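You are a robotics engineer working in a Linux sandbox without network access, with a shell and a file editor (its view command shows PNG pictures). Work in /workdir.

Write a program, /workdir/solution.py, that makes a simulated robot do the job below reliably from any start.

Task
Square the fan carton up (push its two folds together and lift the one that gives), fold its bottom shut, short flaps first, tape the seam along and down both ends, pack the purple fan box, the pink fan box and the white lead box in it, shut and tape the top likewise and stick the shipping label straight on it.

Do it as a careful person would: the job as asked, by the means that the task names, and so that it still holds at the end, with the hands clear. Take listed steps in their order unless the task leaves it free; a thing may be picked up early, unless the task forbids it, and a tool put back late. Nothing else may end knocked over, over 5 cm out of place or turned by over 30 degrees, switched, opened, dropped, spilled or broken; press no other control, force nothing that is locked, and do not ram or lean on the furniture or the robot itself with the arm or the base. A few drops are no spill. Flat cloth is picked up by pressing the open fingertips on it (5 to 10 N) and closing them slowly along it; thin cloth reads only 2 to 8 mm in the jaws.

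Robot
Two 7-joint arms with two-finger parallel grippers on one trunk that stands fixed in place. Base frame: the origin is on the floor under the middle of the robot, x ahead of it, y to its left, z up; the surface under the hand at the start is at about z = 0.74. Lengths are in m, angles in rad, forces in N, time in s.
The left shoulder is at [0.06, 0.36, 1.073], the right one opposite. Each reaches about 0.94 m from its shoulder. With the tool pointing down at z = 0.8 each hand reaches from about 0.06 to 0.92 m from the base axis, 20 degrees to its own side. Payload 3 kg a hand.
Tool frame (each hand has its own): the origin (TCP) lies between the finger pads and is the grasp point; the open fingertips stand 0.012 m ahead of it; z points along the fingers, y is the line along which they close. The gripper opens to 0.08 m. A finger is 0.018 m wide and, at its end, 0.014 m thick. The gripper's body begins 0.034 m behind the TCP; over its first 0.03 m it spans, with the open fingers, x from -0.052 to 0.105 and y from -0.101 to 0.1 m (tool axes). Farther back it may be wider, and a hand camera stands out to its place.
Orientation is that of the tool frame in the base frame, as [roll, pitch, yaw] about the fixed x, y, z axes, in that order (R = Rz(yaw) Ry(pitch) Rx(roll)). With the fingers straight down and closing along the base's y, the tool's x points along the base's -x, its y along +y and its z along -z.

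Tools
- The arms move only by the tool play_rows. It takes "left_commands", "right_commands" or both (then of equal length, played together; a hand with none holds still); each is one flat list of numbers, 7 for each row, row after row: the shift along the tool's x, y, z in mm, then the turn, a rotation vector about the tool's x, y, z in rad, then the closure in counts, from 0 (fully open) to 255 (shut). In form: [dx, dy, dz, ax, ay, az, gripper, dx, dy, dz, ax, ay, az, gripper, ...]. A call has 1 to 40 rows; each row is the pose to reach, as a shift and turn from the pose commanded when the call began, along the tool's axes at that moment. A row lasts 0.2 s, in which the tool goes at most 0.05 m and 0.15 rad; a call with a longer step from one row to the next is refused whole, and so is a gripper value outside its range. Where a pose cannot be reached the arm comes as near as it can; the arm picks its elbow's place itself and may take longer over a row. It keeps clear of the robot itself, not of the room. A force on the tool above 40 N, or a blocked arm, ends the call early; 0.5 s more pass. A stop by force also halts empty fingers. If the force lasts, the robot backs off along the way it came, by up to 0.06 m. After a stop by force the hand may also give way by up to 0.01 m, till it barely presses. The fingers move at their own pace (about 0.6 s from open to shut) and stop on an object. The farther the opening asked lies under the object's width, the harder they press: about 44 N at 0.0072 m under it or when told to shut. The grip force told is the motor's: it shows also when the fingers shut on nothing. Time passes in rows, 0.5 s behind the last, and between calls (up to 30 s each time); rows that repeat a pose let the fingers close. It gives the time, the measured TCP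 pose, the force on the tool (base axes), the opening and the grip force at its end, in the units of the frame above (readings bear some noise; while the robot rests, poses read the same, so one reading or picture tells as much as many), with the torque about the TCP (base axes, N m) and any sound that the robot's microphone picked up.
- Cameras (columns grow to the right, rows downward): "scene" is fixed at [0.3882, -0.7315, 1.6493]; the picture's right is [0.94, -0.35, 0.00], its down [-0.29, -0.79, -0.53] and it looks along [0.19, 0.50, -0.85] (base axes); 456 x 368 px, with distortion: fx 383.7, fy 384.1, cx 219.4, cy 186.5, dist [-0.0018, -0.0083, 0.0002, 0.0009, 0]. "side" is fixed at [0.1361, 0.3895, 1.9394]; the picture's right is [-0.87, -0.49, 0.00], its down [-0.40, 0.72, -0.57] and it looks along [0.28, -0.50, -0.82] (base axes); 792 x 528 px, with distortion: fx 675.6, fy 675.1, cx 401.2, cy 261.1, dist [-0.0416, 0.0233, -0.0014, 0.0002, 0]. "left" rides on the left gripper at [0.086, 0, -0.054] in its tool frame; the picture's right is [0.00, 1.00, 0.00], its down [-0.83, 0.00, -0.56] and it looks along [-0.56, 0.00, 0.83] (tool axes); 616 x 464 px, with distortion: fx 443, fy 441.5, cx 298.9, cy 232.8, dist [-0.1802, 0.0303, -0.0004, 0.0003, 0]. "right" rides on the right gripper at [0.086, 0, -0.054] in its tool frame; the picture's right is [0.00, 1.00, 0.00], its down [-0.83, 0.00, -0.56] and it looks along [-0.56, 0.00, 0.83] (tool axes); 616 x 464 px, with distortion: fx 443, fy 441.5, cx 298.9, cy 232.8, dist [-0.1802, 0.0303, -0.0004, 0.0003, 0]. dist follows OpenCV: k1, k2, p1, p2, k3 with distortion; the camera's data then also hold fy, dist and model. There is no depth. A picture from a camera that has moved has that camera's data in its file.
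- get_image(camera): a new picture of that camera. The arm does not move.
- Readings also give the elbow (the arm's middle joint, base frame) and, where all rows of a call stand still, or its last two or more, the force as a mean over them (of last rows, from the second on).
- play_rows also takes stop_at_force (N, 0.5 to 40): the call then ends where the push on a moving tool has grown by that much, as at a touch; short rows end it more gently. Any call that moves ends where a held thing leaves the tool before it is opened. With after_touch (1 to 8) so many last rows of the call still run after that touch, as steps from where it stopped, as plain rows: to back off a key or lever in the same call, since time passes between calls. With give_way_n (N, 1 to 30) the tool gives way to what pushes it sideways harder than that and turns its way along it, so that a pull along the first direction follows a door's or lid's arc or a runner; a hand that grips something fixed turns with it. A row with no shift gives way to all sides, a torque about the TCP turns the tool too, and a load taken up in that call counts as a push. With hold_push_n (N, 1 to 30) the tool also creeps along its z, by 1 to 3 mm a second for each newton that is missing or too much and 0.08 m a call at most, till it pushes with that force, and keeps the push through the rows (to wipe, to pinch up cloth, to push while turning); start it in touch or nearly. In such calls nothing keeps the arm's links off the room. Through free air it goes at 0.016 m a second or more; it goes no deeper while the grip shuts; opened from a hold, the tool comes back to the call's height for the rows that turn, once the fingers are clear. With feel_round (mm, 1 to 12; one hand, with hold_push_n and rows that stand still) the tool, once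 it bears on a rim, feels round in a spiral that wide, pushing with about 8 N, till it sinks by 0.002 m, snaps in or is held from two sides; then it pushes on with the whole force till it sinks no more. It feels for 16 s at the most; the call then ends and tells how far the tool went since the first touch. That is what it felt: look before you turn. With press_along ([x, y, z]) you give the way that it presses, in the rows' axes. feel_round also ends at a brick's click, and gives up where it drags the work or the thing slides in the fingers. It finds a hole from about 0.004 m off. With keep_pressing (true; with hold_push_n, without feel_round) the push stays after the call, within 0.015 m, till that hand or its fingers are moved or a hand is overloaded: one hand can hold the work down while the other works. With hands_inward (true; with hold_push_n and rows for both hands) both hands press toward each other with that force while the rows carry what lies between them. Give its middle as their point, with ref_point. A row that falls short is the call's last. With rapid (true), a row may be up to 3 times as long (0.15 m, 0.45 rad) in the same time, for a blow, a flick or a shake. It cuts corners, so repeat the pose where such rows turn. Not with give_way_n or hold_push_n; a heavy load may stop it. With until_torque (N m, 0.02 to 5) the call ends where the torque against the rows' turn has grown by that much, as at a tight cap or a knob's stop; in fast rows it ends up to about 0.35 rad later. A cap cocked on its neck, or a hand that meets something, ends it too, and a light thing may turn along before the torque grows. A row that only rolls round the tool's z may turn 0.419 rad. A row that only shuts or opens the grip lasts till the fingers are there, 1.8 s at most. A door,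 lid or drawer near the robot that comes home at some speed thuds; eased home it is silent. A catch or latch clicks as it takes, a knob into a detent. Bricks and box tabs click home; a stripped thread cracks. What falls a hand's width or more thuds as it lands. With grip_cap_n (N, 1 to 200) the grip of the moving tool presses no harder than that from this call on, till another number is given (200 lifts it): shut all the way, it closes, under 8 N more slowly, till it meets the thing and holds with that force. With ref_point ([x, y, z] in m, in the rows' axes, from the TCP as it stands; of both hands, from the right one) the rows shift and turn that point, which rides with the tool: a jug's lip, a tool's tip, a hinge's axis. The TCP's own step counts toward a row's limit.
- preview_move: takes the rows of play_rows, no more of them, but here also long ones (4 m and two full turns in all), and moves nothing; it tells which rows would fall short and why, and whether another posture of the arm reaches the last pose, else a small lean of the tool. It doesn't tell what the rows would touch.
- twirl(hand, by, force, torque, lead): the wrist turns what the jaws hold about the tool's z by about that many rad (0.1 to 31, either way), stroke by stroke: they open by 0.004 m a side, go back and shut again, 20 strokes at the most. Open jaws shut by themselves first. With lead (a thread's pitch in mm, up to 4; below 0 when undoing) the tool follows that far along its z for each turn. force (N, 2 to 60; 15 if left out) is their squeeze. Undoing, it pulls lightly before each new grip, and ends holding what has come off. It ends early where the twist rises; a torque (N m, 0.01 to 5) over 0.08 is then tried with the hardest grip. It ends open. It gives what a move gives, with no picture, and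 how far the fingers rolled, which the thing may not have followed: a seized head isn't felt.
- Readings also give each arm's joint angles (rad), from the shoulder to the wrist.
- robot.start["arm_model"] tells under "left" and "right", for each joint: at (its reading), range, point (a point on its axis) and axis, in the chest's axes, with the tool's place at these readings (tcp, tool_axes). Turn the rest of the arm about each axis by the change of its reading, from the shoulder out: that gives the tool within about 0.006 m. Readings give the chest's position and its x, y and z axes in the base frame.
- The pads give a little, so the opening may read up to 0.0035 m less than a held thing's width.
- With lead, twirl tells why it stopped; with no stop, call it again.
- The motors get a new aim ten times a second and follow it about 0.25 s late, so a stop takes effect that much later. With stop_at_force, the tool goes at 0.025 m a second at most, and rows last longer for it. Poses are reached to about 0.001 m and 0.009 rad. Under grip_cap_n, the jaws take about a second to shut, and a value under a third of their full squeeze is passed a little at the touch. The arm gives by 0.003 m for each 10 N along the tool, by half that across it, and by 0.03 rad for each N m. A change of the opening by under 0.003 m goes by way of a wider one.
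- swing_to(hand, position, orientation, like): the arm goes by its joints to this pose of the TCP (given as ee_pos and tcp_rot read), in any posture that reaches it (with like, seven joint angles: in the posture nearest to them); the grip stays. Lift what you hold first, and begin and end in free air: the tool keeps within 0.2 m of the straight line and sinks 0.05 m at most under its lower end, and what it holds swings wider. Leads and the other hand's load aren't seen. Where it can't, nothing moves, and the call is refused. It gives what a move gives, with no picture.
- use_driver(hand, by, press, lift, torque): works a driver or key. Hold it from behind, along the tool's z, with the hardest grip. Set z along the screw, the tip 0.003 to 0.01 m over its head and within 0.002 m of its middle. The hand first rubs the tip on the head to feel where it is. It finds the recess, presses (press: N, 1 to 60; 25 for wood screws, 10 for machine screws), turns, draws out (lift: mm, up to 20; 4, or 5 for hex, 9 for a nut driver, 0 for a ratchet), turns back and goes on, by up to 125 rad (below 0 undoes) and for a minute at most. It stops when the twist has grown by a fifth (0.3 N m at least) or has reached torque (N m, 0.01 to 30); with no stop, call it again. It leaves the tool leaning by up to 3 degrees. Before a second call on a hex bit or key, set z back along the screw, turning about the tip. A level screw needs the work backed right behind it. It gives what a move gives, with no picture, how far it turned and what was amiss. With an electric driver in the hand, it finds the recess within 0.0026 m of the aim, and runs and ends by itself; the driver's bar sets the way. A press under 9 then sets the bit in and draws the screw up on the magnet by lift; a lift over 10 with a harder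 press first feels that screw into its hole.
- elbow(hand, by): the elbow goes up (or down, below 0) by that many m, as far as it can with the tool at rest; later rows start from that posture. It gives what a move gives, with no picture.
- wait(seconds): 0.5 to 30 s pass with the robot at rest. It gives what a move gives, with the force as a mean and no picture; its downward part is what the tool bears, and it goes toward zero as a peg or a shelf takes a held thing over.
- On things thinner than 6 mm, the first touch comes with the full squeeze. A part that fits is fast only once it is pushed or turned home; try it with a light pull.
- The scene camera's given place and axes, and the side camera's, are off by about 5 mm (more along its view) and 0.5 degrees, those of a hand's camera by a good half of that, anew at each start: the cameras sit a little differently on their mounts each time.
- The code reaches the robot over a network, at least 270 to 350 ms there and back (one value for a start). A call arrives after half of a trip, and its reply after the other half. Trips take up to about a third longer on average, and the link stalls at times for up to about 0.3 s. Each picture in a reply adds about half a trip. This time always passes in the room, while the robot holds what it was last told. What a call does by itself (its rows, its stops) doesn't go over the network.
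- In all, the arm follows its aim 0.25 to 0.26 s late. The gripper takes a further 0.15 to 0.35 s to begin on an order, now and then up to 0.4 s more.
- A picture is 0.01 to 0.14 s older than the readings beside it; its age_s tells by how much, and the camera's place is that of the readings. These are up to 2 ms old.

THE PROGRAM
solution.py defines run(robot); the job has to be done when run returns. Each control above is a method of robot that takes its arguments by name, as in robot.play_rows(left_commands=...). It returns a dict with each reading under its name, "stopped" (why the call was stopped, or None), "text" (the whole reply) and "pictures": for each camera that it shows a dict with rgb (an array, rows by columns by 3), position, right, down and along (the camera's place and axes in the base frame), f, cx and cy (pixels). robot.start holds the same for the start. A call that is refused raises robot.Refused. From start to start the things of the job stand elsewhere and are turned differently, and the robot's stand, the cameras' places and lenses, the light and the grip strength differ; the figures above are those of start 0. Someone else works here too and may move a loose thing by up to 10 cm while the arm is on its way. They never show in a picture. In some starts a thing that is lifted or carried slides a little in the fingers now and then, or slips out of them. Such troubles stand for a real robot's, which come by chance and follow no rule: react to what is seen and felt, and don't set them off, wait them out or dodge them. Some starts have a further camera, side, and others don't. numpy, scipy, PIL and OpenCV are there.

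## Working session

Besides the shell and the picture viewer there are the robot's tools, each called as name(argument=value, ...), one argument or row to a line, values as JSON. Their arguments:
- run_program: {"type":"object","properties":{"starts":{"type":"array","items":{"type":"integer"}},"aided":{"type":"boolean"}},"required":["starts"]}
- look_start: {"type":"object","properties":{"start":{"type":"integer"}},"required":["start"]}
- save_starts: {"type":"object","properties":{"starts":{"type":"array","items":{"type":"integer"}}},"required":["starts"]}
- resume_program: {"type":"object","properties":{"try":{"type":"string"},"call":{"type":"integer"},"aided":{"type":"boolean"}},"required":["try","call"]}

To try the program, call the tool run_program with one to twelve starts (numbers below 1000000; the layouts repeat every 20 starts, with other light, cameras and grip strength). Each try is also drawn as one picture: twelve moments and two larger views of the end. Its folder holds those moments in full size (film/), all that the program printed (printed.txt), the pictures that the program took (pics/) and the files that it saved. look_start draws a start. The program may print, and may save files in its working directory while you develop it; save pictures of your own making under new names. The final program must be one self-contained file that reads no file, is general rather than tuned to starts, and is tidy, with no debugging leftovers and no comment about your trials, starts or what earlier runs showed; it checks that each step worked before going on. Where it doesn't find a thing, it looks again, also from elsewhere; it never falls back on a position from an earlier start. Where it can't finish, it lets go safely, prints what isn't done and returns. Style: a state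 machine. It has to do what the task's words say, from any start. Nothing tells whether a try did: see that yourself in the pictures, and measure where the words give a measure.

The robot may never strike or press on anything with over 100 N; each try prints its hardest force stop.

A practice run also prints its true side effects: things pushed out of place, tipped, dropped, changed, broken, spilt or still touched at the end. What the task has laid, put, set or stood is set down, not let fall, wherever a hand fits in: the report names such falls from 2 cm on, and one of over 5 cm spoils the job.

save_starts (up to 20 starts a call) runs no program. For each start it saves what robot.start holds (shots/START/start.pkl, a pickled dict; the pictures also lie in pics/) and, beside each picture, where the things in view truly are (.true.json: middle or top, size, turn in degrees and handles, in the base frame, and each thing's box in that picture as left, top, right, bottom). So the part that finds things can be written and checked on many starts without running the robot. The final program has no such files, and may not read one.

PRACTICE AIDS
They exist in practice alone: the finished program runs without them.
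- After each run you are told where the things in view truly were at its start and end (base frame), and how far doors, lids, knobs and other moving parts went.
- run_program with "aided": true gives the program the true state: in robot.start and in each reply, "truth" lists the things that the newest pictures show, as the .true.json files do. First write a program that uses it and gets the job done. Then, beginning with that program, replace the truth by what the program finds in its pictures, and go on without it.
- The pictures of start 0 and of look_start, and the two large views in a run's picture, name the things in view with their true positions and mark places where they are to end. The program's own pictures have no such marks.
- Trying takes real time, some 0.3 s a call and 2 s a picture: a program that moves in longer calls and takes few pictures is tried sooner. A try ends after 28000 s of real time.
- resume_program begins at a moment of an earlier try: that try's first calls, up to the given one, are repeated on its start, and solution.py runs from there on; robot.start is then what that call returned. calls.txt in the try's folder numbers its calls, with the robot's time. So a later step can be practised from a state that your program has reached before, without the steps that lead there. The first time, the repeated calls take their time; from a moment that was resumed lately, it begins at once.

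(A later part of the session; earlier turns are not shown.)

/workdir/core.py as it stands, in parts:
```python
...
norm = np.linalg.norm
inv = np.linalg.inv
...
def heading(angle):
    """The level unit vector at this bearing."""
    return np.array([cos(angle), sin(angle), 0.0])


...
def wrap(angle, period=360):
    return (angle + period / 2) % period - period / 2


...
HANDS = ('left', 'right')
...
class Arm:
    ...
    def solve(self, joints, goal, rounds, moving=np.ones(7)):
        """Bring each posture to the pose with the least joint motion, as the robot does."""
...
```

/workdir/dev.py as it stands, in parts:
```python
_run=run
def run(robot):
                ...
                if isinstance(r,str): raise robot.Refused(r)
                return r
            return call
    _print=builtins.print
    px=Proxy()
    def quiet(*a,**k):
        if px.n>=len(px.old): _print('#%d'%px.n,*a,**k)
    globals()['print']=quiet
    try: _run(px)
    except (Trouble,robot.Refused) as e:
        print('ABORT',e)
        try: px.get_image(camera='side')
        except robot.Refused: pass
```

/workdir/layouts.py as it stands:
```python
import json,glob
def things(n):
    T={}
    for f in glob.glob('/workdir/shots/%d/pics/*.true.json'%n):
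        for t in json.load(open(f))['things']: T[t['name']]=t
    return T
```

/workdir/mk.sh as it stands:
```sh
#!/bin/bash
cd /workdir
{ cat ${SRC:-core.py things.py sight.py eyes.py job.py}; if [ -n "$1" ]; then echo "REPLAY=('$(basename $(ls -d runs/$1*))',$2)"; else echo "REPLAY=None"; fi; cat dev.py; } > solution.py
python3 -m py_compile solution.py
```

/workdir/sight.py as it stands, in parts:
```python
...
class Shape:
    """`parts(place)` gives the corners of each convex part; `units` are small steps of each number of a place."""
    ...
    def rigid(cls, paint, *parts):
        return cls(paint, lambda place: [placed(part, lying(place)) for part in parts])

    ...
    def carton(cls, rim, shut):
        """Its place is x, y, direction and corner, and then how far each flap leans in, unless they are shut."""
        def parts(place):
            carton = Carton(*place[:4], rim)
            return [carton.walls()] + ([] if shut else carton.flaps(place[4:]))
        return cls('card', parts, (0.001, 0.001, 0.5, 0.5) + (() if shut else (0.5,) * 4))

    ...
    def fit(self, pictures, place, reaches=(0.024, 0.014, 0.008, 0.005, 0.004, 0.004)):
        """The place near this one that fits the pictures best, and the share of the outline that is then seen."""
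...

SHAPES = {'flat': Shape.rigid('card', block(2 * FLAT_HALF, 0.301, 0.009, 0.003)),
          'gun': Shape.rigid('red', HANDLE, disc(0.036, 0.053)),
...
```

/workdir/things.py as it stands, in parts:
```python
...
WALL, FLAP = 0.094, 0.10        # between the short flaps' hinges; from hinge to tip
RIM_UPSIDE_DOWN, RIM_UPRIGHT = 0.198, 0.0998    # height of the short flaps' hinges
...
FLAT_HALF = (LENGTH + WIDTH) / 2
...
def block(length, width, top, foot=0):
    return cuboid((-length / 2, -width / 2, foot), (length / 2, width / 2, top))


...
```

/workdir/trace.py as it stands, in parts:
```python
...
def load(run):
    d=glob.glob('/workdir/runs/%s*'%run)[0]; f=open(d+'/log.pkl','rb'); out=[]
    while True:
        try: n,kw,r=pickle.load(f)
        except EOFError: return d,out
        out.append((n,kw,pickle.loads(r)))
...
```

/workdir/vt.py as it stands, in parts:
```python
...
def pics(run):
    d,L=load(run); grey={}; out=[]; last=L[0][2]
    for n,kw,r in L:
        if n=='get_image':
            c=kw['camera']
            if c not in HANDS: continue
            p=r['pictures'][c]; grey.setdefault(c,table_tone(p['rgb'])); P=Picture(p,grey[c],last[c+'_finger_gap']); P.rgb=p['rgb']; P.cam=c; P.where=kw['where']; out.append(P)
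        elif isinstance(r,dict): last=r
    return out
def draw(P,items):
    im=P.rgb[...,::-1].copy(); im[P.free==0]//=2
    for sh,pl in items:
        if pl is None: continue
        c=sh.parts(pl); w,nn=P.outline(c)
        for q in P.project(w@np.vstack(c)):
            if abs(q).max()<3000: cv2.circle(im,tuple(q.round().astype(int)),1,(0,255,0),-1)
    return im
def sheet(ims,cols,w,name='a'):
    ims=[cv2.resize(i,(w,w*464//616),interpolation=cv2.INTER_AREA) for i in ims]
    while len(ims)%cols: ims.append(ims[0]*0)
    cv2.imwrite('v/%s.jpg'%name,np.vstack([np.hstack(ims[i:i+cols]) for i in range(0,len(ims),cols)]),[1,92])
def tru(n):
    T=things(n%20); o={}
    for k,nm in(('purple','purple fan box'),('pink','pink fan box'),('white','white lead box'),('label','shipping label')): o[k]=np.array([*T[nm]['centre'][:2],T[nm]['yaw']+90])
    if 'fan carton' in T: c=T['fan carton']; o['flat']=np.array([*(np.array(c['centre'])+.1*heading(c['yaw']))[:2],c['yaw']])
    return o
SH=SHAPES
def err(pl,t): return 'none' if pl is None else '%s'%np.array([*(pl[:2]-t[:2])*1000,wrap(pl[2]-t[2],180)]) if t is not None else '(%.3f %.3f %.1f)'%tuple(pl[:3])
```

View /workdir/v/a.jpg

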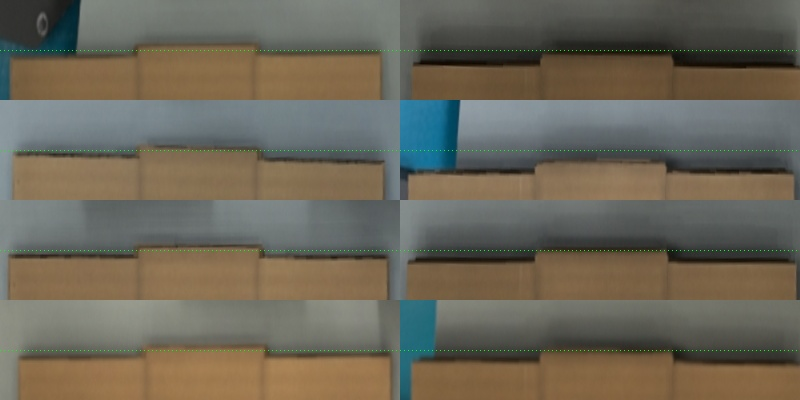

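```bash
cd /workdir && export OMP_NUM_THREADS=1 OPENBLAS_NUM_THREADS=1 && python3 - <<'E'
s=open('sight.py').read()
s=s.replace("Shape.rigid('card', block(2 * FLAT_HALF, 0.301, 0.009, 0.003))","Shape.rigid('card', block(2 * FLAT_HALF - 0.008, 0.301, 0.009, 0.003), block(2 * FLAT_HALF, WALL, 0.009, 0.003))")
open('sight.py','w').write(s)
s=open('dev.py').read()
s=s.replace("""    try: _run(px)
""","""    _find=Shape.find; notes=open('finds.pkl','wb')
    def find(s,pictures,guess,*a,**k):
        r=_find(s,pictures,guess,*a,**k); f=sys._getframe(1)
        pickle.dump((px.n,f.f_code.co_name,f.f_locals.get('name','carton'),np.array(guess),r,dict(px.truth)),notes); notes.flush()
        return r
    Shape.find=find
    if LENIENT:
        def lenient(ok,why):
            if not ok: print('WARN',why)
        globals()['require']=lenient
    try: _run(px)
""")
open('dev.py','w').write(s)
s=open('mk.sh').read()
s=s.replace('cat dev.py;','echo "LENIENT=${LENIENT:-0}"; cat dev.py;')
open('mk.sh','w').write(s)
E
cat > t.py <<'E'
exec(open('vt.py').read())
for n in(26,22,25,33):
    P=pics('040_start%d'%n); t=tru(n)['flat']
    pl,s=SH['flat'].find(P[2:4],t,.13,40); print(n,err(pl,t),s,[err(SH['flat'].fit([p],t)[0],t) for p in P[2:4]], err(SH['flat'].fit(P[2:4],t)[0],t))
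E
python3 t.py; ./mk.sh
```

```text
26 [1.9 1.3 0.3] 0.848208 ['[2.2 1.6 0.4]', '[7.2 2.1 0.2]'] [1.3 1.3 0.2]
22 [ 0.9  4.  -0.3] 0.83799213 ['[-0.4  0.1 -0.7]', '[ 0.4  5.  -0.3]'] [2.5 3.6 0.2]
25 [-1.7  0.3 -0.1] 0.9005349 ['[-1.9  0.7 -0.1]', '[ 4.1 -0.2  0.1]'] [-1.7  0.3 -0.1]
33 [ 8.  -0.3  0.4] 0.8434853 ['[2.  0.5 0.2]', '[ 9.  -0.5  0.1]'] [ 8.1 -0.2  0.4]
```

```bash
cd /workdir && LENIENT=1 ./mk.sh
```

```text
(no output)
```

run_program(
  starts=[26,22],
  aided=true,
)

```text
start 26: the program ran to its end; ended at 288 s after 128 calls; force stops 0; side effects: pk carton front bottom is still touched; pk gun is still touched; picture: runs/041_start26/film.png
truly, at the start (base frame, m): purple fan box middle [0.504, 0.169, 0.778], turned -97.0 degrees; fan carton inside top [0.422, -0.122, 0.843], turned -80.0 degrees; pink fan box middle [0.569, 0.272, 0.778], turned 77.0 degrees; white lead box middle [0.448, 0.082, 0.76], turned -79.0 degrees; shipping label middle [0.679, 0.138, 0.815], turned -103.0 degrees; red scrap tray middle [0.648, 0.425, 0.755], turned -90.0 degrees; new impeller middle [0.523, 0.465, 0.752], turned -90.0 degrees; label feeder middle [0.704, 0.132, 0.777], turned -103.0 degrees; fan carton left wall middle [0.462, -0.094, 0.749], turned to 2.0 degrees (shut 90.0, open 0.0); fan carton left top flap middle [0.558, -0.077, 0.749], turned to 0.0 degrees (shut 90.0, open 0.0); fan carton front top flap middle [0.566, -0.096, 0.742], turned to 0.0 degrees (shut 90.0, open 0.0); fan carton back wall middle [0.502, -0.31, 0.753], turned to 178.0 degrees (shut 90.0, open 0.0); fan carton back top flap middle [0.601, -0.292, 0.753], turned to 0.0 degrees (shut 90.0, open 0.0); fan carton right wall middle [0.505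, -0.33, 0.745], turned to 2.0 degrees (shut 90.0, open 0.0); fan carton right top flap middle [0.601, -0.313, 0.745], turned to -0.0 degrees (shut 90.0, open 0.0); broken impeller middle [0.443, 0.545, 0.752], turned -90.0 degrees
truly, at the end (base frame, m): fan carton middle [0.466, -0.044, 0.891], turned -151.0 degrees; purple fan box middle [0.504, 0.169, 0.778], turned -97.0 degrees; fan carton inside top [0.516, -0.133, 0.936], turned -151.0 degrees; pink fan box middle [0.569, 0.272, 0.778], turned 77.0 degrees; white lead box middle [0.448, 0.082, 0.76], turned -79.0 degrees; shipping label middle [0.679, 0.138, 0.815], turned -103.0 degrees; fan carton front bottom flap middle [0.491, -0.088, 0.942], turned to 90.2 degrees (shut 90.0, open 0.0); red tape gun middle [0.351, -0.226, 1.068], turned 28.0 degrees; fan carton right bottom flap middle [0.452, -0.17, 0.938], turned to 89.9 degrees (shut 90.0, open 0.0); fan carton right wall middle [0.407, -0.194, 0.891], turned to 88.1 degrees (shut 90.0, open 0.0); fan carton left bottom flap middle [0.574, -0.098, 0.938], turned to 89.9 degrees (shut 90.0, open 0.0); fan carton back bottom flap middle [0.535, -0.18, 0.942], turned to 90.0 degrees (shut 90.0, open 0.0); fan carton front top flap middle [0.465, -0.042, 0.79], turned to -2.4 degrees (shut 90.0, open 0.0); fan carton left wall middle [0.619, -0.075, 0.891], turned to 88.1 degrees (shut 90.0, open 0.0); fan carton back wall middle [0.56, -0.225, 0.891], turned to 91.9 degrees (shut 90.0, open 0.0); fan carton right top flap middle [0.407, -0.194, 0.794], turned to -0.0 degrees (shut 90.0, open 0.0)
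truly, parts that move: fan carton left wall turns from 90 (shut) to 0 (open) degrees: 2 at the start, 2 to 135 on the way, 88.1 at the end; fan carton left top flap turns from 90 (shut) to 0 (open) degrees: 0 at the start, 0 to 0 on the way, 0 at the end; fan carton front top flap turns from 90 (shut) to 0 (open) degrees: 0 at the start, -7.6 to 1.9 on the way, -2.4 at the end; fan carton back wall turns from 90 (shut) to 0 (open) degrees: 178 at the start, 45 to 178 on the way, 91.9 at the end; fan carton back top flap turns from 90 (shut) to 0 (open) degrees: 0 at the start, -0.3 to 9.5 on the way, 1.2 at the end; fan carton right wall turns from 90 (shut) to 0 (open) degrees: 2 at the start, 2 to 135 on the way, 88.1 at the end; fan carton right top flap turns from 90 (shut) to 0 (open) degrees: -0 at the start, -0 to -0 on the way, -0 at the end; fan carton back bottom flap turns from 90 (shut) to 0 (open) degrees: 0 at the start, -2.2 to 90.2 on the way, 90 at the end
#0 survey
#6 make_room
#6 stand_up
#32 square
#48 fold
#77 fetch_gun
#86 tape
#127 ABORT the right hand found nothing to press on

start 22: the program ran to its end; ended at 296 s after 131 calls; force stops 0; side effects: pk carton front bottom is still touched; pk gun is still touched; picture: runs/041_start22/film.png
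truly, at the start (base frame, m): fan carton middle [0.561, -0.196, 0.742], turned -98.0 degrees; purple fan box middle [0.531, 0.086, 0.778], turned -91.0 degrees; fan carton inside top [0.517, -0.19, 0.843], turned -98.0 degrees; pink fan box middle [0.546, 0.26, 0.778], turned 10.0 degrees; white lead box middle [0.593, 0.004, 0.76], turned -83.0 degrees; shipping label middle [0.721, 0.049, 0.815], turned -94.0 degrees; fan carton back bottom flap middle [0.432, -0.38, 0.753], turned to 0.0 degrees (shut 90.0, open 0.0); label feeder middle [0.747, 0.047, 0.777], turned -94.0 degrees; fan carton back wall middle [0.533, -0.394, 0.753], turned to 178.0 degrees (shut 90.0, open 0.0); fan carton left bottom flap middle [0.467, -0.162, 0.749], turned to 0.0 degrees (shut 90.0, open 0.0); fan carton front bottom flap middle [0.461, -0.182, 0.742], turned to 0.0 degrees (shut 90.0, open 0.0); fan carton left wall middle [0.564, -0.176, 0.749], turned to 2.0 degrees (shut 90.0, open 0.0); fan carton right bottom flap middle [0.433, -0.4, 0.745], turned to -0.0 degrees (shut 90.0, open 0.0); fan carton right wall middle [0.53, -0.414, 0.745], turned to 2.0 degrees (shut 90.0, open 0.0); new impeller middle [0.573, 0.415, 0.752], turned -90.0 degrees; red scrap tray middle [0.698, 0.375, 0.755], turned -90.0 degrees
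truly, at the end (base frame, m): fan carton middle [0.497, -0.111, 0.891], turned -154.0 degrees; purple fan box middle [0.531, 0.086, 0.778], turned -91.0 degrees; fan carton inside top [0.542, -0.202, 0.936], turned -154.0 degrees; pink fan box middle [0.546, 0.26, 0.778], turned 10.0 degrees; white lead box middle [0.593, 0.004, 0.76], turned -83.0 degrees; shipping label middle [0.721, 0.049, 0.815], turned -94.0 degrees; fan carton front bottom flap middle [0.52, -0.156, 0.942], turned to 90.2 degrees (shut 90.0, open 0.0); red tape gun middle [0.366, -0.278, 1.066], turned 27.0 degrees; fan carton right bottom flap middle [0.476, -0.236, 0.938], turned to 89.9 degrees (shut 90.0, open 0.0); fan carton right wall middle [0.429, -0.257, 0.891], turned to 88.1 degrees (shut 90.0, open 0.0); fan carton left bottom flap middle [0.602, -0.171, 0.938], turned to 89.9 degrees (shut 90.0, open 0.0); fan carton back bottom flap middle [0.558, -0.251, 0.942], turned to 90.1 degrees (shut 90.0, open 0.0); fan carton front top flap middle [0.498, -0.111, 0.79], turned to 0.4 degrees (shut 90.0, open 0.0); fan carton left wall middle [0.649, -0.151, 0.891], turned to 88.1 degrees (shut 90.0, open 0.0); fan carton back wall middle [0.58, -0.297, 0.891], turned to 91.9 degrees (shut 90.0, open 0.0); fan carton right top flap middle [0.429, -0.257, 0.794], turned to -0.0 degrees (shut 90.0, open 0.0)
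truly, parts that move: fan carton back bottom flap turns from 90 (shut) to 0 (open) degrees: 0 at the start, -9.1 to 90.2 on the way, 90.1 at the end; fan carton back wall turns from 90 (shut) to 0 (open) degrees: 178 at the start, 45 to 178 on the way, 91.9 at the end; fan carton left bottom flap turns from 90 (shut) to 0 (open) degrees: 0 at the start, -0.3 to 96 on the way, 89.9 at the end; fan carton front bottom flap turns from 90 (shut) to 0 (open) degrees: 0 at the start, 0 to 90.2 on the way, 90.2 at the end; fan carton left wall turns from 90 (shut) to 0 (open) degrees: 2 at the start, 2 to 135 on the way, 88.1 at the end; fan carton right bottom flap turns from 90 (shut) to 0 (open) degrees: -0 at the start, -0 to 95.4 on the way, 89.9 at the end; fan carton right wall turns from 90 (shut) to 0 (open) degrees: 2 at the start, 2 to 135 on the way, 88.1 at the end; fan carton back top flap turns from 90 (shut) to 0 (open) degrees: 0 at the start, -0.1 to 4.1 on the way, 4.1 at the end
#0 survey
#6 make_room
#6 stand_up
#32 square
#48 fold
#77 fetch_gun
#86 tape
#130 ABORT the right hand found nothing to press on
```

```bash
cd /workdir && export OMP_NUM_THREADS=1 OPENBLAS_NUM_THREADS=1 && cat > finds.py <<'E'
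"""finds.py RUN : every Shape.find against the truth"""
import sys,glob,pickle,numpy as np
exec(open('/workdir/core.py').read())
np.set_printoptions(precision=1,suppress=True,linewidth=200)
def true_carton(T):
    f=T.get('fan carton'); 
    if not f: return None
    u=heading(f['yaw']); c=np.array(f['centre']); w=T.get('fan carton inside')
    L,R,B=(T.get('fan carton %s wall'%k) for k in('left','right','back'))
    if w: m=np.array(w.get('centre',w.get('top')))
    elif L and R: m=(np.array(L['centre'])+R['centre'])/2
    else: return None
    if B: m=(c+B['centre'])/2
    return np.array([m[0],m[1],f['yaw'],L['now'] if L else 90])
N=dict(purple='purple fan box',pink='pink fan box',white='white lead box',label='shipping label')
for d in sorted(glob.glob('/workdir/runs/%s*'%sys.argv[1])):
    f=open(d+'/finds.pkl','rb'); o=[]
    while True:
        try: n,fn,name,g,(pl,s),T=pickle.load(f)
        except EOFError: break
        t=None
        if name in N and N[name] in T: t=np.array([*T[N[name]]['centre'][:2],T[N[name]]['yaw']+90])
        if name=='flat' and 'fan carton' in T: c=T['fan carton']; t=np.array([*(np.array(c['centre'])+.1*heading(c['yaw']))[:2],c['yaw']])
        if name=='gun' and 'red tape gun' in T: c=T['red tape gun']; t=np.array([*(np.array(c['centre'])+.035*heading(c['yaw'])+.009*heading(c['yaw']+90))[:2],c['yaw']])
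        if name=='carton': t=true_carton(T)
        if n<8 and len(sys.argv)<3: continue
        e='none' if pl is None else '?' if t is None else '%.0f,%.0f,%.0f'%(*(pl[:2]-t[:2])*1000,wrap(pl[2]-t[2],180))
        if name=='carton' and pl is not None: e+=' k%.0f/%.0f'%(pl[3],t[3] if t is not None else 0)+(' guess%.0f,%.0f,%.0f'%(*(g[:2]-t[:2])*1000,wrap(g[2]-t[2],180)) if t is not None else '')
        o.append('#%d %s %s s%.2f'%(n,name,e,s))
    print(d[-8:],' | '.join(o))
E
python3 finds.py 041; python3 trace.py 041_start26 96 127 m
```

```text
_start22 #12 flat 2,3,0 s0.89 | #15 flat 1,2,-1 s0.57 | #32 carton 4,7,1 k109/110 guess-1,28,0 s0.87 | #48 carton 5,-5,-1 k91/89 guess7,4,-0 s0.88 | #77 carton -4,10,-1 k91/88 guess-2,5,-6 s0.72 | #81 gun ? s0.94 | #83 gun 5,-2,0 s0.91
_start26 #12 flat 2,1,0 s0.85 | #15 flat -3,2,0 s0.56 | #32 carton 3,-0,0 k115/116 guess-1,30,2 s0.92 | #48 carton 3,1,0 k85/86 guess-5,-2,0 s0.86 | #77 carton -1,0,0 k88/88 guess15,17,-4 s0.76 | #81 gun 2,-3,-0 s0.91 | #83 gun 4,-4,-1 s0.87
96 move(right=shifted(gun_pose(*stage| L F-1,-0,12 g80 M0.11,-0.02,0.03 R F3,2,-4 g22 M0.21,-0.51,-0.03 | bbf=90 fbf=90 ftf=-3 lbf=90 lw=88 rbf=90 c466,-44,891/-151/90 !!heard: rip
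97 depth += bear('right', inward, for| L F-2,1,13 g80 M0.06,-0.05,0.04 R F4,2,-4 g22 M0.29,-0.58,-0.04 
98 depth += bear('right', inward, for| L F-1,-0,13 g80 M0.09,-0.03,0.01 R F4,3,-4 g22 M0.29,-0.65,0.01 
99 move(right=shifted(gun_pose(*stage| L F-2,0,13 g80 M0.10,-0.05,0.05 R F4,2,-3 g22 M0.16,-0.47,-0.02 !!heard: rip
100 depth += bear('right', inward, for| L F-1,-1,13 g80 M0.08,-0.03,0.05 R F3,2,-4 g22 M0.32,-0.65,-0.01 
101 move(right=[gun_pose(ahead - out +| L F-1,-1,12 g80 M0.10,-0.01,0.04 R F0,0,-4 g22 M-0.07,0.15,0.01 
102 move(right=shifted(gun_pose(*stage| L F-2,1,12 g80 M0.08,0.04,0.03 R F-1,0,-4 g22 M-0.13,0.13,0.02 | bbf=90 fbf=90 lbf=90 lw=88 rbf=90 c466,-44,891/-151/90 
103 depth += bear('right', inward, for| L F-0,-1,13 g80 M0.05,0.00,-0.03 R F0,-0,-5 g22 M-0.07,0.14,-0.01 
104 depth += bear('right', inward, for| L F-1,1,13 g80 M0.05,0.00,0.05 R F1,-1,-3 g22 M-0.07,0.12,0.01 
105 depth += bear('right', inward, for| L F0,0,12 g80 M0.05,-0.04,0.00 R F-0,-0,3 g22 M-0.10,0.10,0.04 !!heard: rip
106 depth += bear('right', inward, for| L F-0,0,14 g80 M0.07,0.00,-0.01 R F-0,-0,2 g22 M-0.10,0.07,0.02 
107 depth += bear('right', inward, for| L F-0,0,12 g80 M0.10,0.00,0.00 R F-1,0,6 g22 M-0.25,0.03,0.01 
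108 move(right=shifted(gun_pose(*stage| L F-0,0,13 g80 M0.06,-0.05,0.01 R F1,0,6 g22 M0.03,-0.21,0.03 !!heard: rip
109 move(right=shifted(gun_pose(*stage| L F-1,0,12 g80 M0.04,-0.03,0.00 R F1,1,7 g22 M0.01,-0.28,-0.04 !!heard: rip, rip
110 move(left=[shifted(aim['left'], Z | L F-0,0,-0 g80 M-0.01,0.01,-0.03 R F1,1,8 g22 M-0.02,-0.19,0.00 
111 bear('left', -Z, 14, 0.012)| L F-1,-0,12 g80 M0.00,0.01,0.02 R F0,-0,7 g22 M-0.01,-0.19,0.00 
112 move(right=shifted(gun_pose(*stage| L F-1,-0,14 g80 M-0.01,0.03,0.01 R F1,2,5 g22 M-0.03,-0.24,0.03 !!heard: rip, rip
113 move(right=shifted(gun_pose(*stage| L F-1,-1,13 g80 M-0.01,0.03,0.01 R F1,1,4 g22 M0.11,-0.37,0.05 !!heard: rip, rip
114 move(right=[gun_pose(ahead + OUTER| L F-3,0,14 g80 M0.01,0.01,-0.04 R F0,0,-5 g22 M-0.12,0.21,-0.01 
115 move(right=gun_pose(along, heights| L F-2,0,14 g80 M0.01,0.02,-0.03 R F-1,-0,-4 g22 M-0.11,0.19,-0.02 
116 move(right=shifted(gun_pose(*stage| L F-1,-1,15 g80 M0.04,-0.03,-0.02 R F1,-0,-4 g22 M-0.10,0.18,0.00 
117 depth += bear('right', inward, for| L F-3,0,14 g80 M0.04,0.01,-0.02 R F1,-0,-5 g22 M-0.11,0.19,-0.02 
118 depth += bear('right', inward, for| L F-2,-0,14 g80 M-0.03,0.07,-0.03 R F-1,0,-5 g22 M-0.12,0.22,0.03 
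119 depth += bear('right', inward, for| L F-2,0,14 g80 M0.00,0.03,-0.01 R F-3,-3,-4 g22 M-0.31,0.61,-0.05 
120 depth += bear('right', inward, for| L F-1,0,14 g80 M0.01,0.02,0.01 R F-3,-2,-4 g22 M-0.32,0.63,-0.11 !!heard: rip
121 depth += bear('right', inward, for| L F-2,0,15 g80 M0.02,0.05,-0.02 R F-3,-1,-3 g22 M-0.38,0.70,-0.07 
122 depth += bear('right', inward, for| L F0,0,15 g80 M-0.02,0.03,-0.01 R F-5,-3,-3 g22 M-0.37,0.71,-0.09 
123 depth += bear('right', inward, for| L F-1,-0,15 g80 M0.01,0.04,0.00 R F-5,-2,-3 g22 M-0.44,0.71,-0.04 
124 depth += bear('right', inward, for| L F-0,-0,14 g80 M-0.01,0.02,0.01 R F-5,-2,-3 g22 M-0.34,0.72,-0.06 
125 depth += bear('right', inward, for| L F-1,0,14 g80 M0.00,0.01,-0.03 R F-4,-2,-3 g23 M-0.44,0.75,-0.06 
126 depth += bear('right', inward, for| L F-1,-0,14 g80 M-0.03,0.05,-0.01 R F-4,-2,-3 g23 M-0.41,0.72,-0.05 
127 depth += bear('right', inward, for| L F-1,-0,13 g80 M0.00,0.00,-0.01 R F-5,-2,-4 g23 M-0.35,0.74,-0.07 
```

```bash
cd /workdir && export OMP_NUM_THREADS=1 OPENBLAS_NUM_THREADS=1 && cat > vc.py <<'E'
"""vc.py RUN n1 n2 ... : pictures of the finds at these calls, with the fit -> v/a.jpg"""
exec(open('vt.py').read())
ims=[]
for a in sys.argv[1:]:
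    run,ns=a.split(':'); d,L=load(run); P=pics(run); idx=[i for i,(n,kw,r) in enumerate(L) if n=='get_image' and kw['camera'] in HANDS]
    f=open(d+'/finds.pkl','rb'); F=[]
    while True:
        try: F.append(pickle.load(f))
        except EOFError: break
    for k in map(int,ns.split(',')):
        items=[]
        for n,fn,name,g,(pl,s),T in F:
            if n==k: items.append((SH[name] if name!='carton' else Shape.carton(RIM_UPSIDE_DOWN if T['fan carton']['centre'][2]>.84 else RIM_UPRIGHT,len(g)==4),pl))
        ims+=[draw(P[idx.index(i)],items) for i in(k-1,k) if i in idx]
sheet(ims,min(len(ims),int(os.environ.get('C',3))),int(os.environ.get('W',440)))
E
sed -i '1s/$/,os/' vt.py; python3 vc.py 041_start22:48,77 041_start26:48,77; python3 - <<'E'
from trace import load
for r in('041_start26','041_start22'):
    d,L=load(r); print([ (i,round(L[i][2]['right_finger_gap']*1e4),round(L[i][2]['right_grasp_force'])) for i in (88,92,96,98,100,110,116,119,120,121,122,123,124,125,126)])
E
```

```text
[(88, 218, 27), (92, 218, 27), (96, 219, 27), (98, 222, 27), (100, 223, 27), (110, 219, 27), (116, 219, 27), (119, 219, 27), (120, 221, 27), (121, 223, 27), (122, 223, 27), (123, 224, 27), (124, 224, 27), (125, 227, 27), (126, 229, 26)]
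[(88, 217, 24), (92, 217, 24), (96, 220, 24), (98, 222, 25), (100, 223, 24), (110, 221, 24), (116, 221, 24), (119, 220, 25), (120, 220, 23), (121, 220, 24), (122, 220, 24), (123, 220, 24), (124, 220, 24), (125, 220, 24), (126, 221, 24)]
```

View /workdir/v/a.jpg

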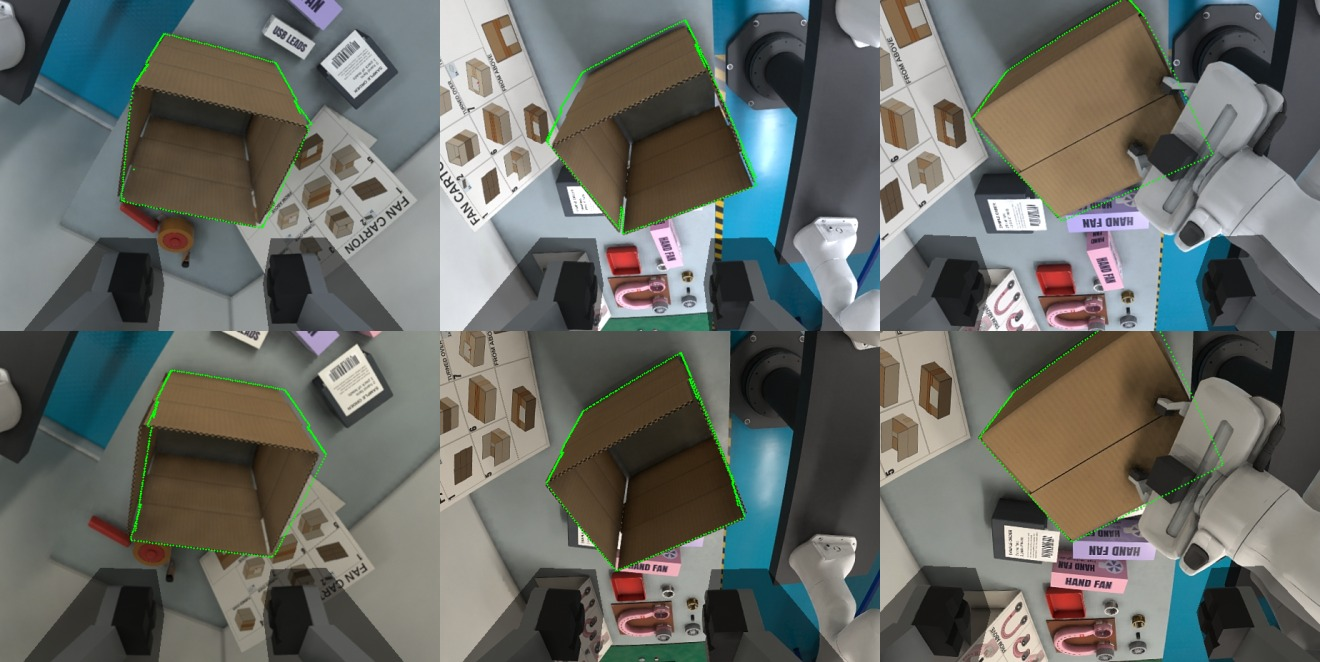

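```bash
cd /workdir && export OMP_NUM_THREADS=1 OPENBLAS_NUM_THREADS=1 && cat > cal.py <<'E'
exec(open('vt.py').read())
from scipy.optimize import least_squares
from itertools import combinations
def feats(P):
    keys,marks=cv2.SIFT_create(1500,contrastThreshold=0.02).detectAndCompute(cv2.cvtColor(P.rgb,cv2.COLOR_RGB2GRAY),P.free.astype(np.uint8))
    K=np.array([[P.focus[0],0,P.centre[0]],[0,P.focus[1],P.centre[1]],[0,0,1]])
    px=np.array([k.pt for k in keys])-0.25+OFF
    flat=cv2.undistortPointsIter(px[:,None],K,np.array(P.lens),None,None,(3,30,1e-9))[:,0]
    return np.c_[flat,np.ones(len(flat))],marks
OFF=0
def calib(Ps,verbose=False):
    F=[feats(P) for P in Ps]; rows=[]
    for a,b in combinations(range(len(Ps)),2):
        if norm(Ps[a].eye-Ps[b].eye)<.05: continue
        m=[(x.queryIdx,x.trainIdx) for x,y in cv2.BFMatcher().knnMatch(F[a][1],F[b][1],k=2) if x.distance<.75*y.distance]
        rows+=[(a,b,*F[a][0][i],*F[b][0][j]) for i,j in m]
    rows=np.array(rows); A,B=rows[:,0].astype(int),rows[:,1].astype(int); ra,rb=rows[:,2:5],rows[:,5:8]
    E=np.array([P.eye for P in Ps]); R=np.array([P.turn for P in Ps])
    def miss(x):
        e=E+R@x[:3]*.003; r=R@Rotation.from_rotvec(x[3:]*.005).as_matrix()
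        u,v=np.einsum('nij,nj->ni',r[A],ra),np.einsum('nij,nj->ni',r[B],rb); base=e[B]-e[A]
        return (np.cross(u,v)*base).sum(1)/np.sqrt((np.cross(u,base)**2).sum(1)+(np.cross(v,base)**2).sum(1))*443
    x=np.zeros(6)
    for sc in(6,2,.7):
        x=least_squares(lambda x:np.r_[miss(x),x*.3],x,loss='cauchy',f_scale=sc).x
    m=miss(x); ok=abs(m)<1.5
    J=np.array([(miss(x+d*.01)-m)/.01 for d in np.eye(6)]).T[ok]; sd=np.sqrt(np.diag(inv(J.T@J/.25+np.eye(6))))
    return x,'%s mm %s deg n=%d/%d rms %.2f (before %.1f) sd %s'%(x[:3]*3,np.degrees(x[3:]*.005).round(2).tolist(),ok.sum(),len(m),m[ok].std(),np.sqrt((miss(x*0)[ok]**2).mean()),(sd*10).round())
def apply(P,x): P.eye=P.eye+P.turn@x[:3]*.003; P.turn=P.turn@Rotation.from_rotvec(x[3:]*.005).as_matrix()
if __name__=='__main__':
  for run in('041_start22','041_start26'):
    P=pics(run)
    for h in HANDS:
        Q=[p for p in P if p.cam==h]
        for sel in(Q[:3],Q[:4],Q): print(run[-2:],h,len(sel),calib(sel)[1])
E
python3 cal.py
```

```text
22 left 3 [   -1.    721.2 -2313.5] mm [5.52, 5.85, -12.87] deg n=103/244 rms 0.39 (before 7.7) sd [1. 3. 9. 1. 2. 6.]
22 left 4 [ 3.7  0.9 -4.9] mm [-0.08, 0.01, -0.35] deg n=197/396 rms 0.35 (before 1.3) sd [1. 1. 2. 1. 1. 2.]
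22 left 5 [ 3.3  1.3 -5.5] mm [-0.07, 0.02, -0.29] deg n=287/576 rms 0.36 (before 1.3) sd [1. 1. 2. 1. 1. 1.]
22 right 3 [63.3 51.3  0.2] mm [6.75, -6.98, -0.07] deg n=9/97 rms 0.43 (before 43.4) sd [4. 4. 9. 2. 4. 9.]
22 right 4 [ 19.5  43.5 -31.7] mm [2.67, -4.24, 7.04] deg n=81/233 rms 0.51 (before 10.1) sd [1. 3. 7. 2. 2. 4.]
22 right 8 [ 1.8 -2.8 -2.9] mm [0.16, 0.02, 0.15] deg n=512/1235 rms 0.38 (before 2.1) sd [0. 1. 2. 1. 1. 1.]
26 left 3 [-0.9  0.7  0.2] mm [-0.27, -0.46, 2.59] deg n=108/256 rms 0.38 (before 1.2) sd [ 1.  3. 10.  1.  3.  9.]
26 left 4 [-1.2 -0.6 -2.9] mm [-0.16, 0.42, 0.06] deg n=145/356 rms 0.35 (before 1.2) sd [1. 1. 3. 1. 2. 4.]
26 left 5 [-1.2 -0.7 -2.4] mm [-0.16, 0.43, 0.05] deg n=187/446 rms 0.38 (before 1.2) sd [1. 1. 2. 1. 1. 3.]
26 right 3 [-3.  10.9  1.3] mm [-0.12, 0.15, 0.26] deg n=8/65 rms 0.34 (before 4.9) sd [3. 4. 9. 2. 4. 9.]
26 right 4 [-0.5  8.8 -0.9] mm [0.64, 0.54, -0.36] deg n=45/154 rms 0.54 (before 3.5) sd [2. 4. 7. 1. 2. 5.]
26 right 8 [15.7 -2.1 17.4] mm [0.21, -0.27, -0.97] deg n=253/859 rms 0.47 (before 5.4) sd [1. 1. 2. 1. 1. 2.]
```

```bash
cd /workdir && export OMP_NUM_THREADS=1 OPENBLAS_NUM_THREADS=1 && python3 - <<'E'
s=open('cal.py').read()
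s=s.replace('''    for sc in(6,2,.7):
        x=least_squares(lambda x:np.r_[miss(x),x*.3],x,loss='cauchy',f_scale=sc).x
''','''    m0=miss(x); J=np.array([(miss(d*.1)-m0)/.1 for d in np.eye(6)]).T
    for sc in np.geomspace(8,.8,20):
        w=1/(1+((m0+J@x)/sc)**2)**2
        x=-np.linalg.solve(J.T*w@J+sc**2*np.eye(6),J.T*w@m0)
''')
s=s.replace("for sel in(Q[:3],Q[:4],Q): print(run[-2:],h,len(sel),calib(sel)[1])","""for sel in(Q[:4],Q): x,o=calib(sel); print(run[-2:],h,len(sel),o)
        for p in Q: apply(p,x)
    d,L=load(run); idx=[i for i,(n,kw,r) in enumerate(L) if n=='get_image' and kw['camera'] in HANDS]; f=open(d+'/finds.pkl','rb')
    exec(open('finds.py').read().split('N=dict')[0].split('linewidth=200)')[1])
    while True:
        try: n,fn,name,g,(pl,s),T=pickle.load(f)
        except EOFError: break
        if name=='carton':
            ps=[P[idx.index(i)] for i in(n-1,n) if i in idx]; t=true_carton(T); sh=Shape.carton(RIM_UPSIDE_DOWN,len(g)==4)
            print('  ',n,err(pl,t),'->',err(sh.find(ps,g,.12,30)[0],t))""")
open('cal.py','w').write(s)
E
python3 cal.py
```

```text
22 left 4 [ 3.6  0.8 -4.4] mm [-0.08, 0.01, -0.37] deg n=197/396 rms 0.35 (before 1.3) sd [1. 1. 2. 1. 1. 2.]
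22 left 5 [ 3.1  1.3 -5.1] mm [-0.06, 0.03, -0.3] deg n=287/576 rms 0.36 (before 1.3) sd [1. 1. 2. 1. 1. 1.]
22 right 4 [ 1.  -3.2 -1.9] mm [0.11, 0.11, 0.07] deg n=98/233 rms 0.33 (before 1.5) sd [3. 4. 7. 2. 3. 4.]
22 right 8 [-0.4 -1.  -5.8] mm [0.11, 0.15, 0.1] deg n=512/1235 rms 0.39 (before 1.5) sd [1. 1. 2. 1. 1. 1.]
   32 [4.  7.4 0.6] -> [1.2 1.2 0.8]
   48 [ 5.  -5.4 -0.7] -> [1.4 1.7 0.6]
   77 [-3.9  9.7 -0.8] -> [-4.   5.7 -1.2]
26 left 4 [-0.7 -0.4 -2.1] mm [-0.13, 0.35, 0.06] deg n=146/356 rms 0.39 (before 1.2) sd [1. 1. 3. 1. 2. 4.]
26 left 5 [-0.6 -0.4 -1.9] mm [-0.13, 0.34, 0.07] deg n=187/446 rms 0.39 (before 1.2) sd [1. 1. 2. 1. 1. 3.]
26 right 4 [ 2.5 -0.2 -0.2] mm [0.03, 0.04, -0.09] deg n=47/154 rms 0.35 (before 1.6) sd [3. 5. 8. 2. 4. 7.]
26 right 8 [ 2.5 -0.9  0.4] mm [0.01, 0.04, -0.08] deg n=260/859 rms 0.35 (before 1.0) sd [1. 2. 3. 1. 1. 2.]
   32 [ 3.  -0.   0.3] -> [ 2.5 -0.6  0.8]
   48 [2.9 1.  0.3] -> [ 0.4 -0.9  0.3]
   77 [-0.7  0.2  0.2] -> [-3.8 -0.6  0.3]
```

```bash
cd /workdir && python3 - <<'E'
from trace import load
import numpy as np
from scipy.spatial.transform import Rotation as R
for r in('041_start26','041_start22'):
    d,L=load(r); o=[]
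    for i in list(range(89,103))+list(range(113,len(L)-1)):
        x=L[i][2]; T=R.from_euler('xyz',x['right_tcp_rot']).as_matrix(); g=[t for t in x.get('truth',[]) if 'gun' in t['name']]
        o.append('%d:%.2f/%.1f/%d'%(i,(T.T@x['right_moment'])[2],np.hypot(*x['right_force'][:2]),x['right_finger_gap']*1e4)+('r' if 'heard' in x else ''))
    print(' '.join(o))
E
```

```text
89:0.15/0.6/218 90:0.14/0.7/218 91:0.13/0.7/218 92:0.17/0.6/218 93:-0.03/1.7/218 94:-0.52/5.3/219 95:-0.67/6.7/219 96:-0.55/3.4/219r 97:-0.65/4.7/219 98:-0.71/5.0/222 99:-0.49/4.1/223r 100:-0.72/4.2/223 101:0.17/0.4/219 102:0.18/0.9/219 113:-0.38/1.2/219r 114:0.24/0.5/219 115:0.22/0.9/219 116:0.21/1.1/219 117:0.22/0.8/219 118:0.25/0.9/219 119:0.68/3.9/219 120:0.71/3.5/221r 121:0.80/3.0/223 122:0.80/5.5/223 123:0.83/5.2/224 124:0.80/5.8/224 125:0.87/4.6/227 126:0.83/4.6/229 127:0.82/5.5/229
89:0.13/0.3/217 90:0.14/0.5/217 91:0.14/1.3/217 92:0.12/0.9/217 93:0.15/0.3/217 94:-0.40/4.4/220 95:-0.60/6.3/220 96:-0.62/5.8/220 97:-0.64/5.2/222 98:-0.63/5.9/222 99:-0.67/6.5/223 100:-0.43/3.8/223 101:-0.62/4.6/223r 102:-0.66/4.7/223 113:-0.07/0.4/221 114:-0.13/1.4/221 115:-0.13/1.2/221 116:-0.15/0.6/221 117:-0.20/1.1/221r 118:-0.38/1.2/221r 119:0.22/1.2/220 120:0.23/0.1/220 121:0.25/0.2/220 122:0.22/0.8/220 123:0.25/0.6/220 124:0.64/2.8/220 125:0.75/4.2/220r 126:0.78/4.4/221 127:0.77/4.7/221 128:0.78/3.9/225 129:0.79/5.2/227 130:0.80/5.9/225
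```

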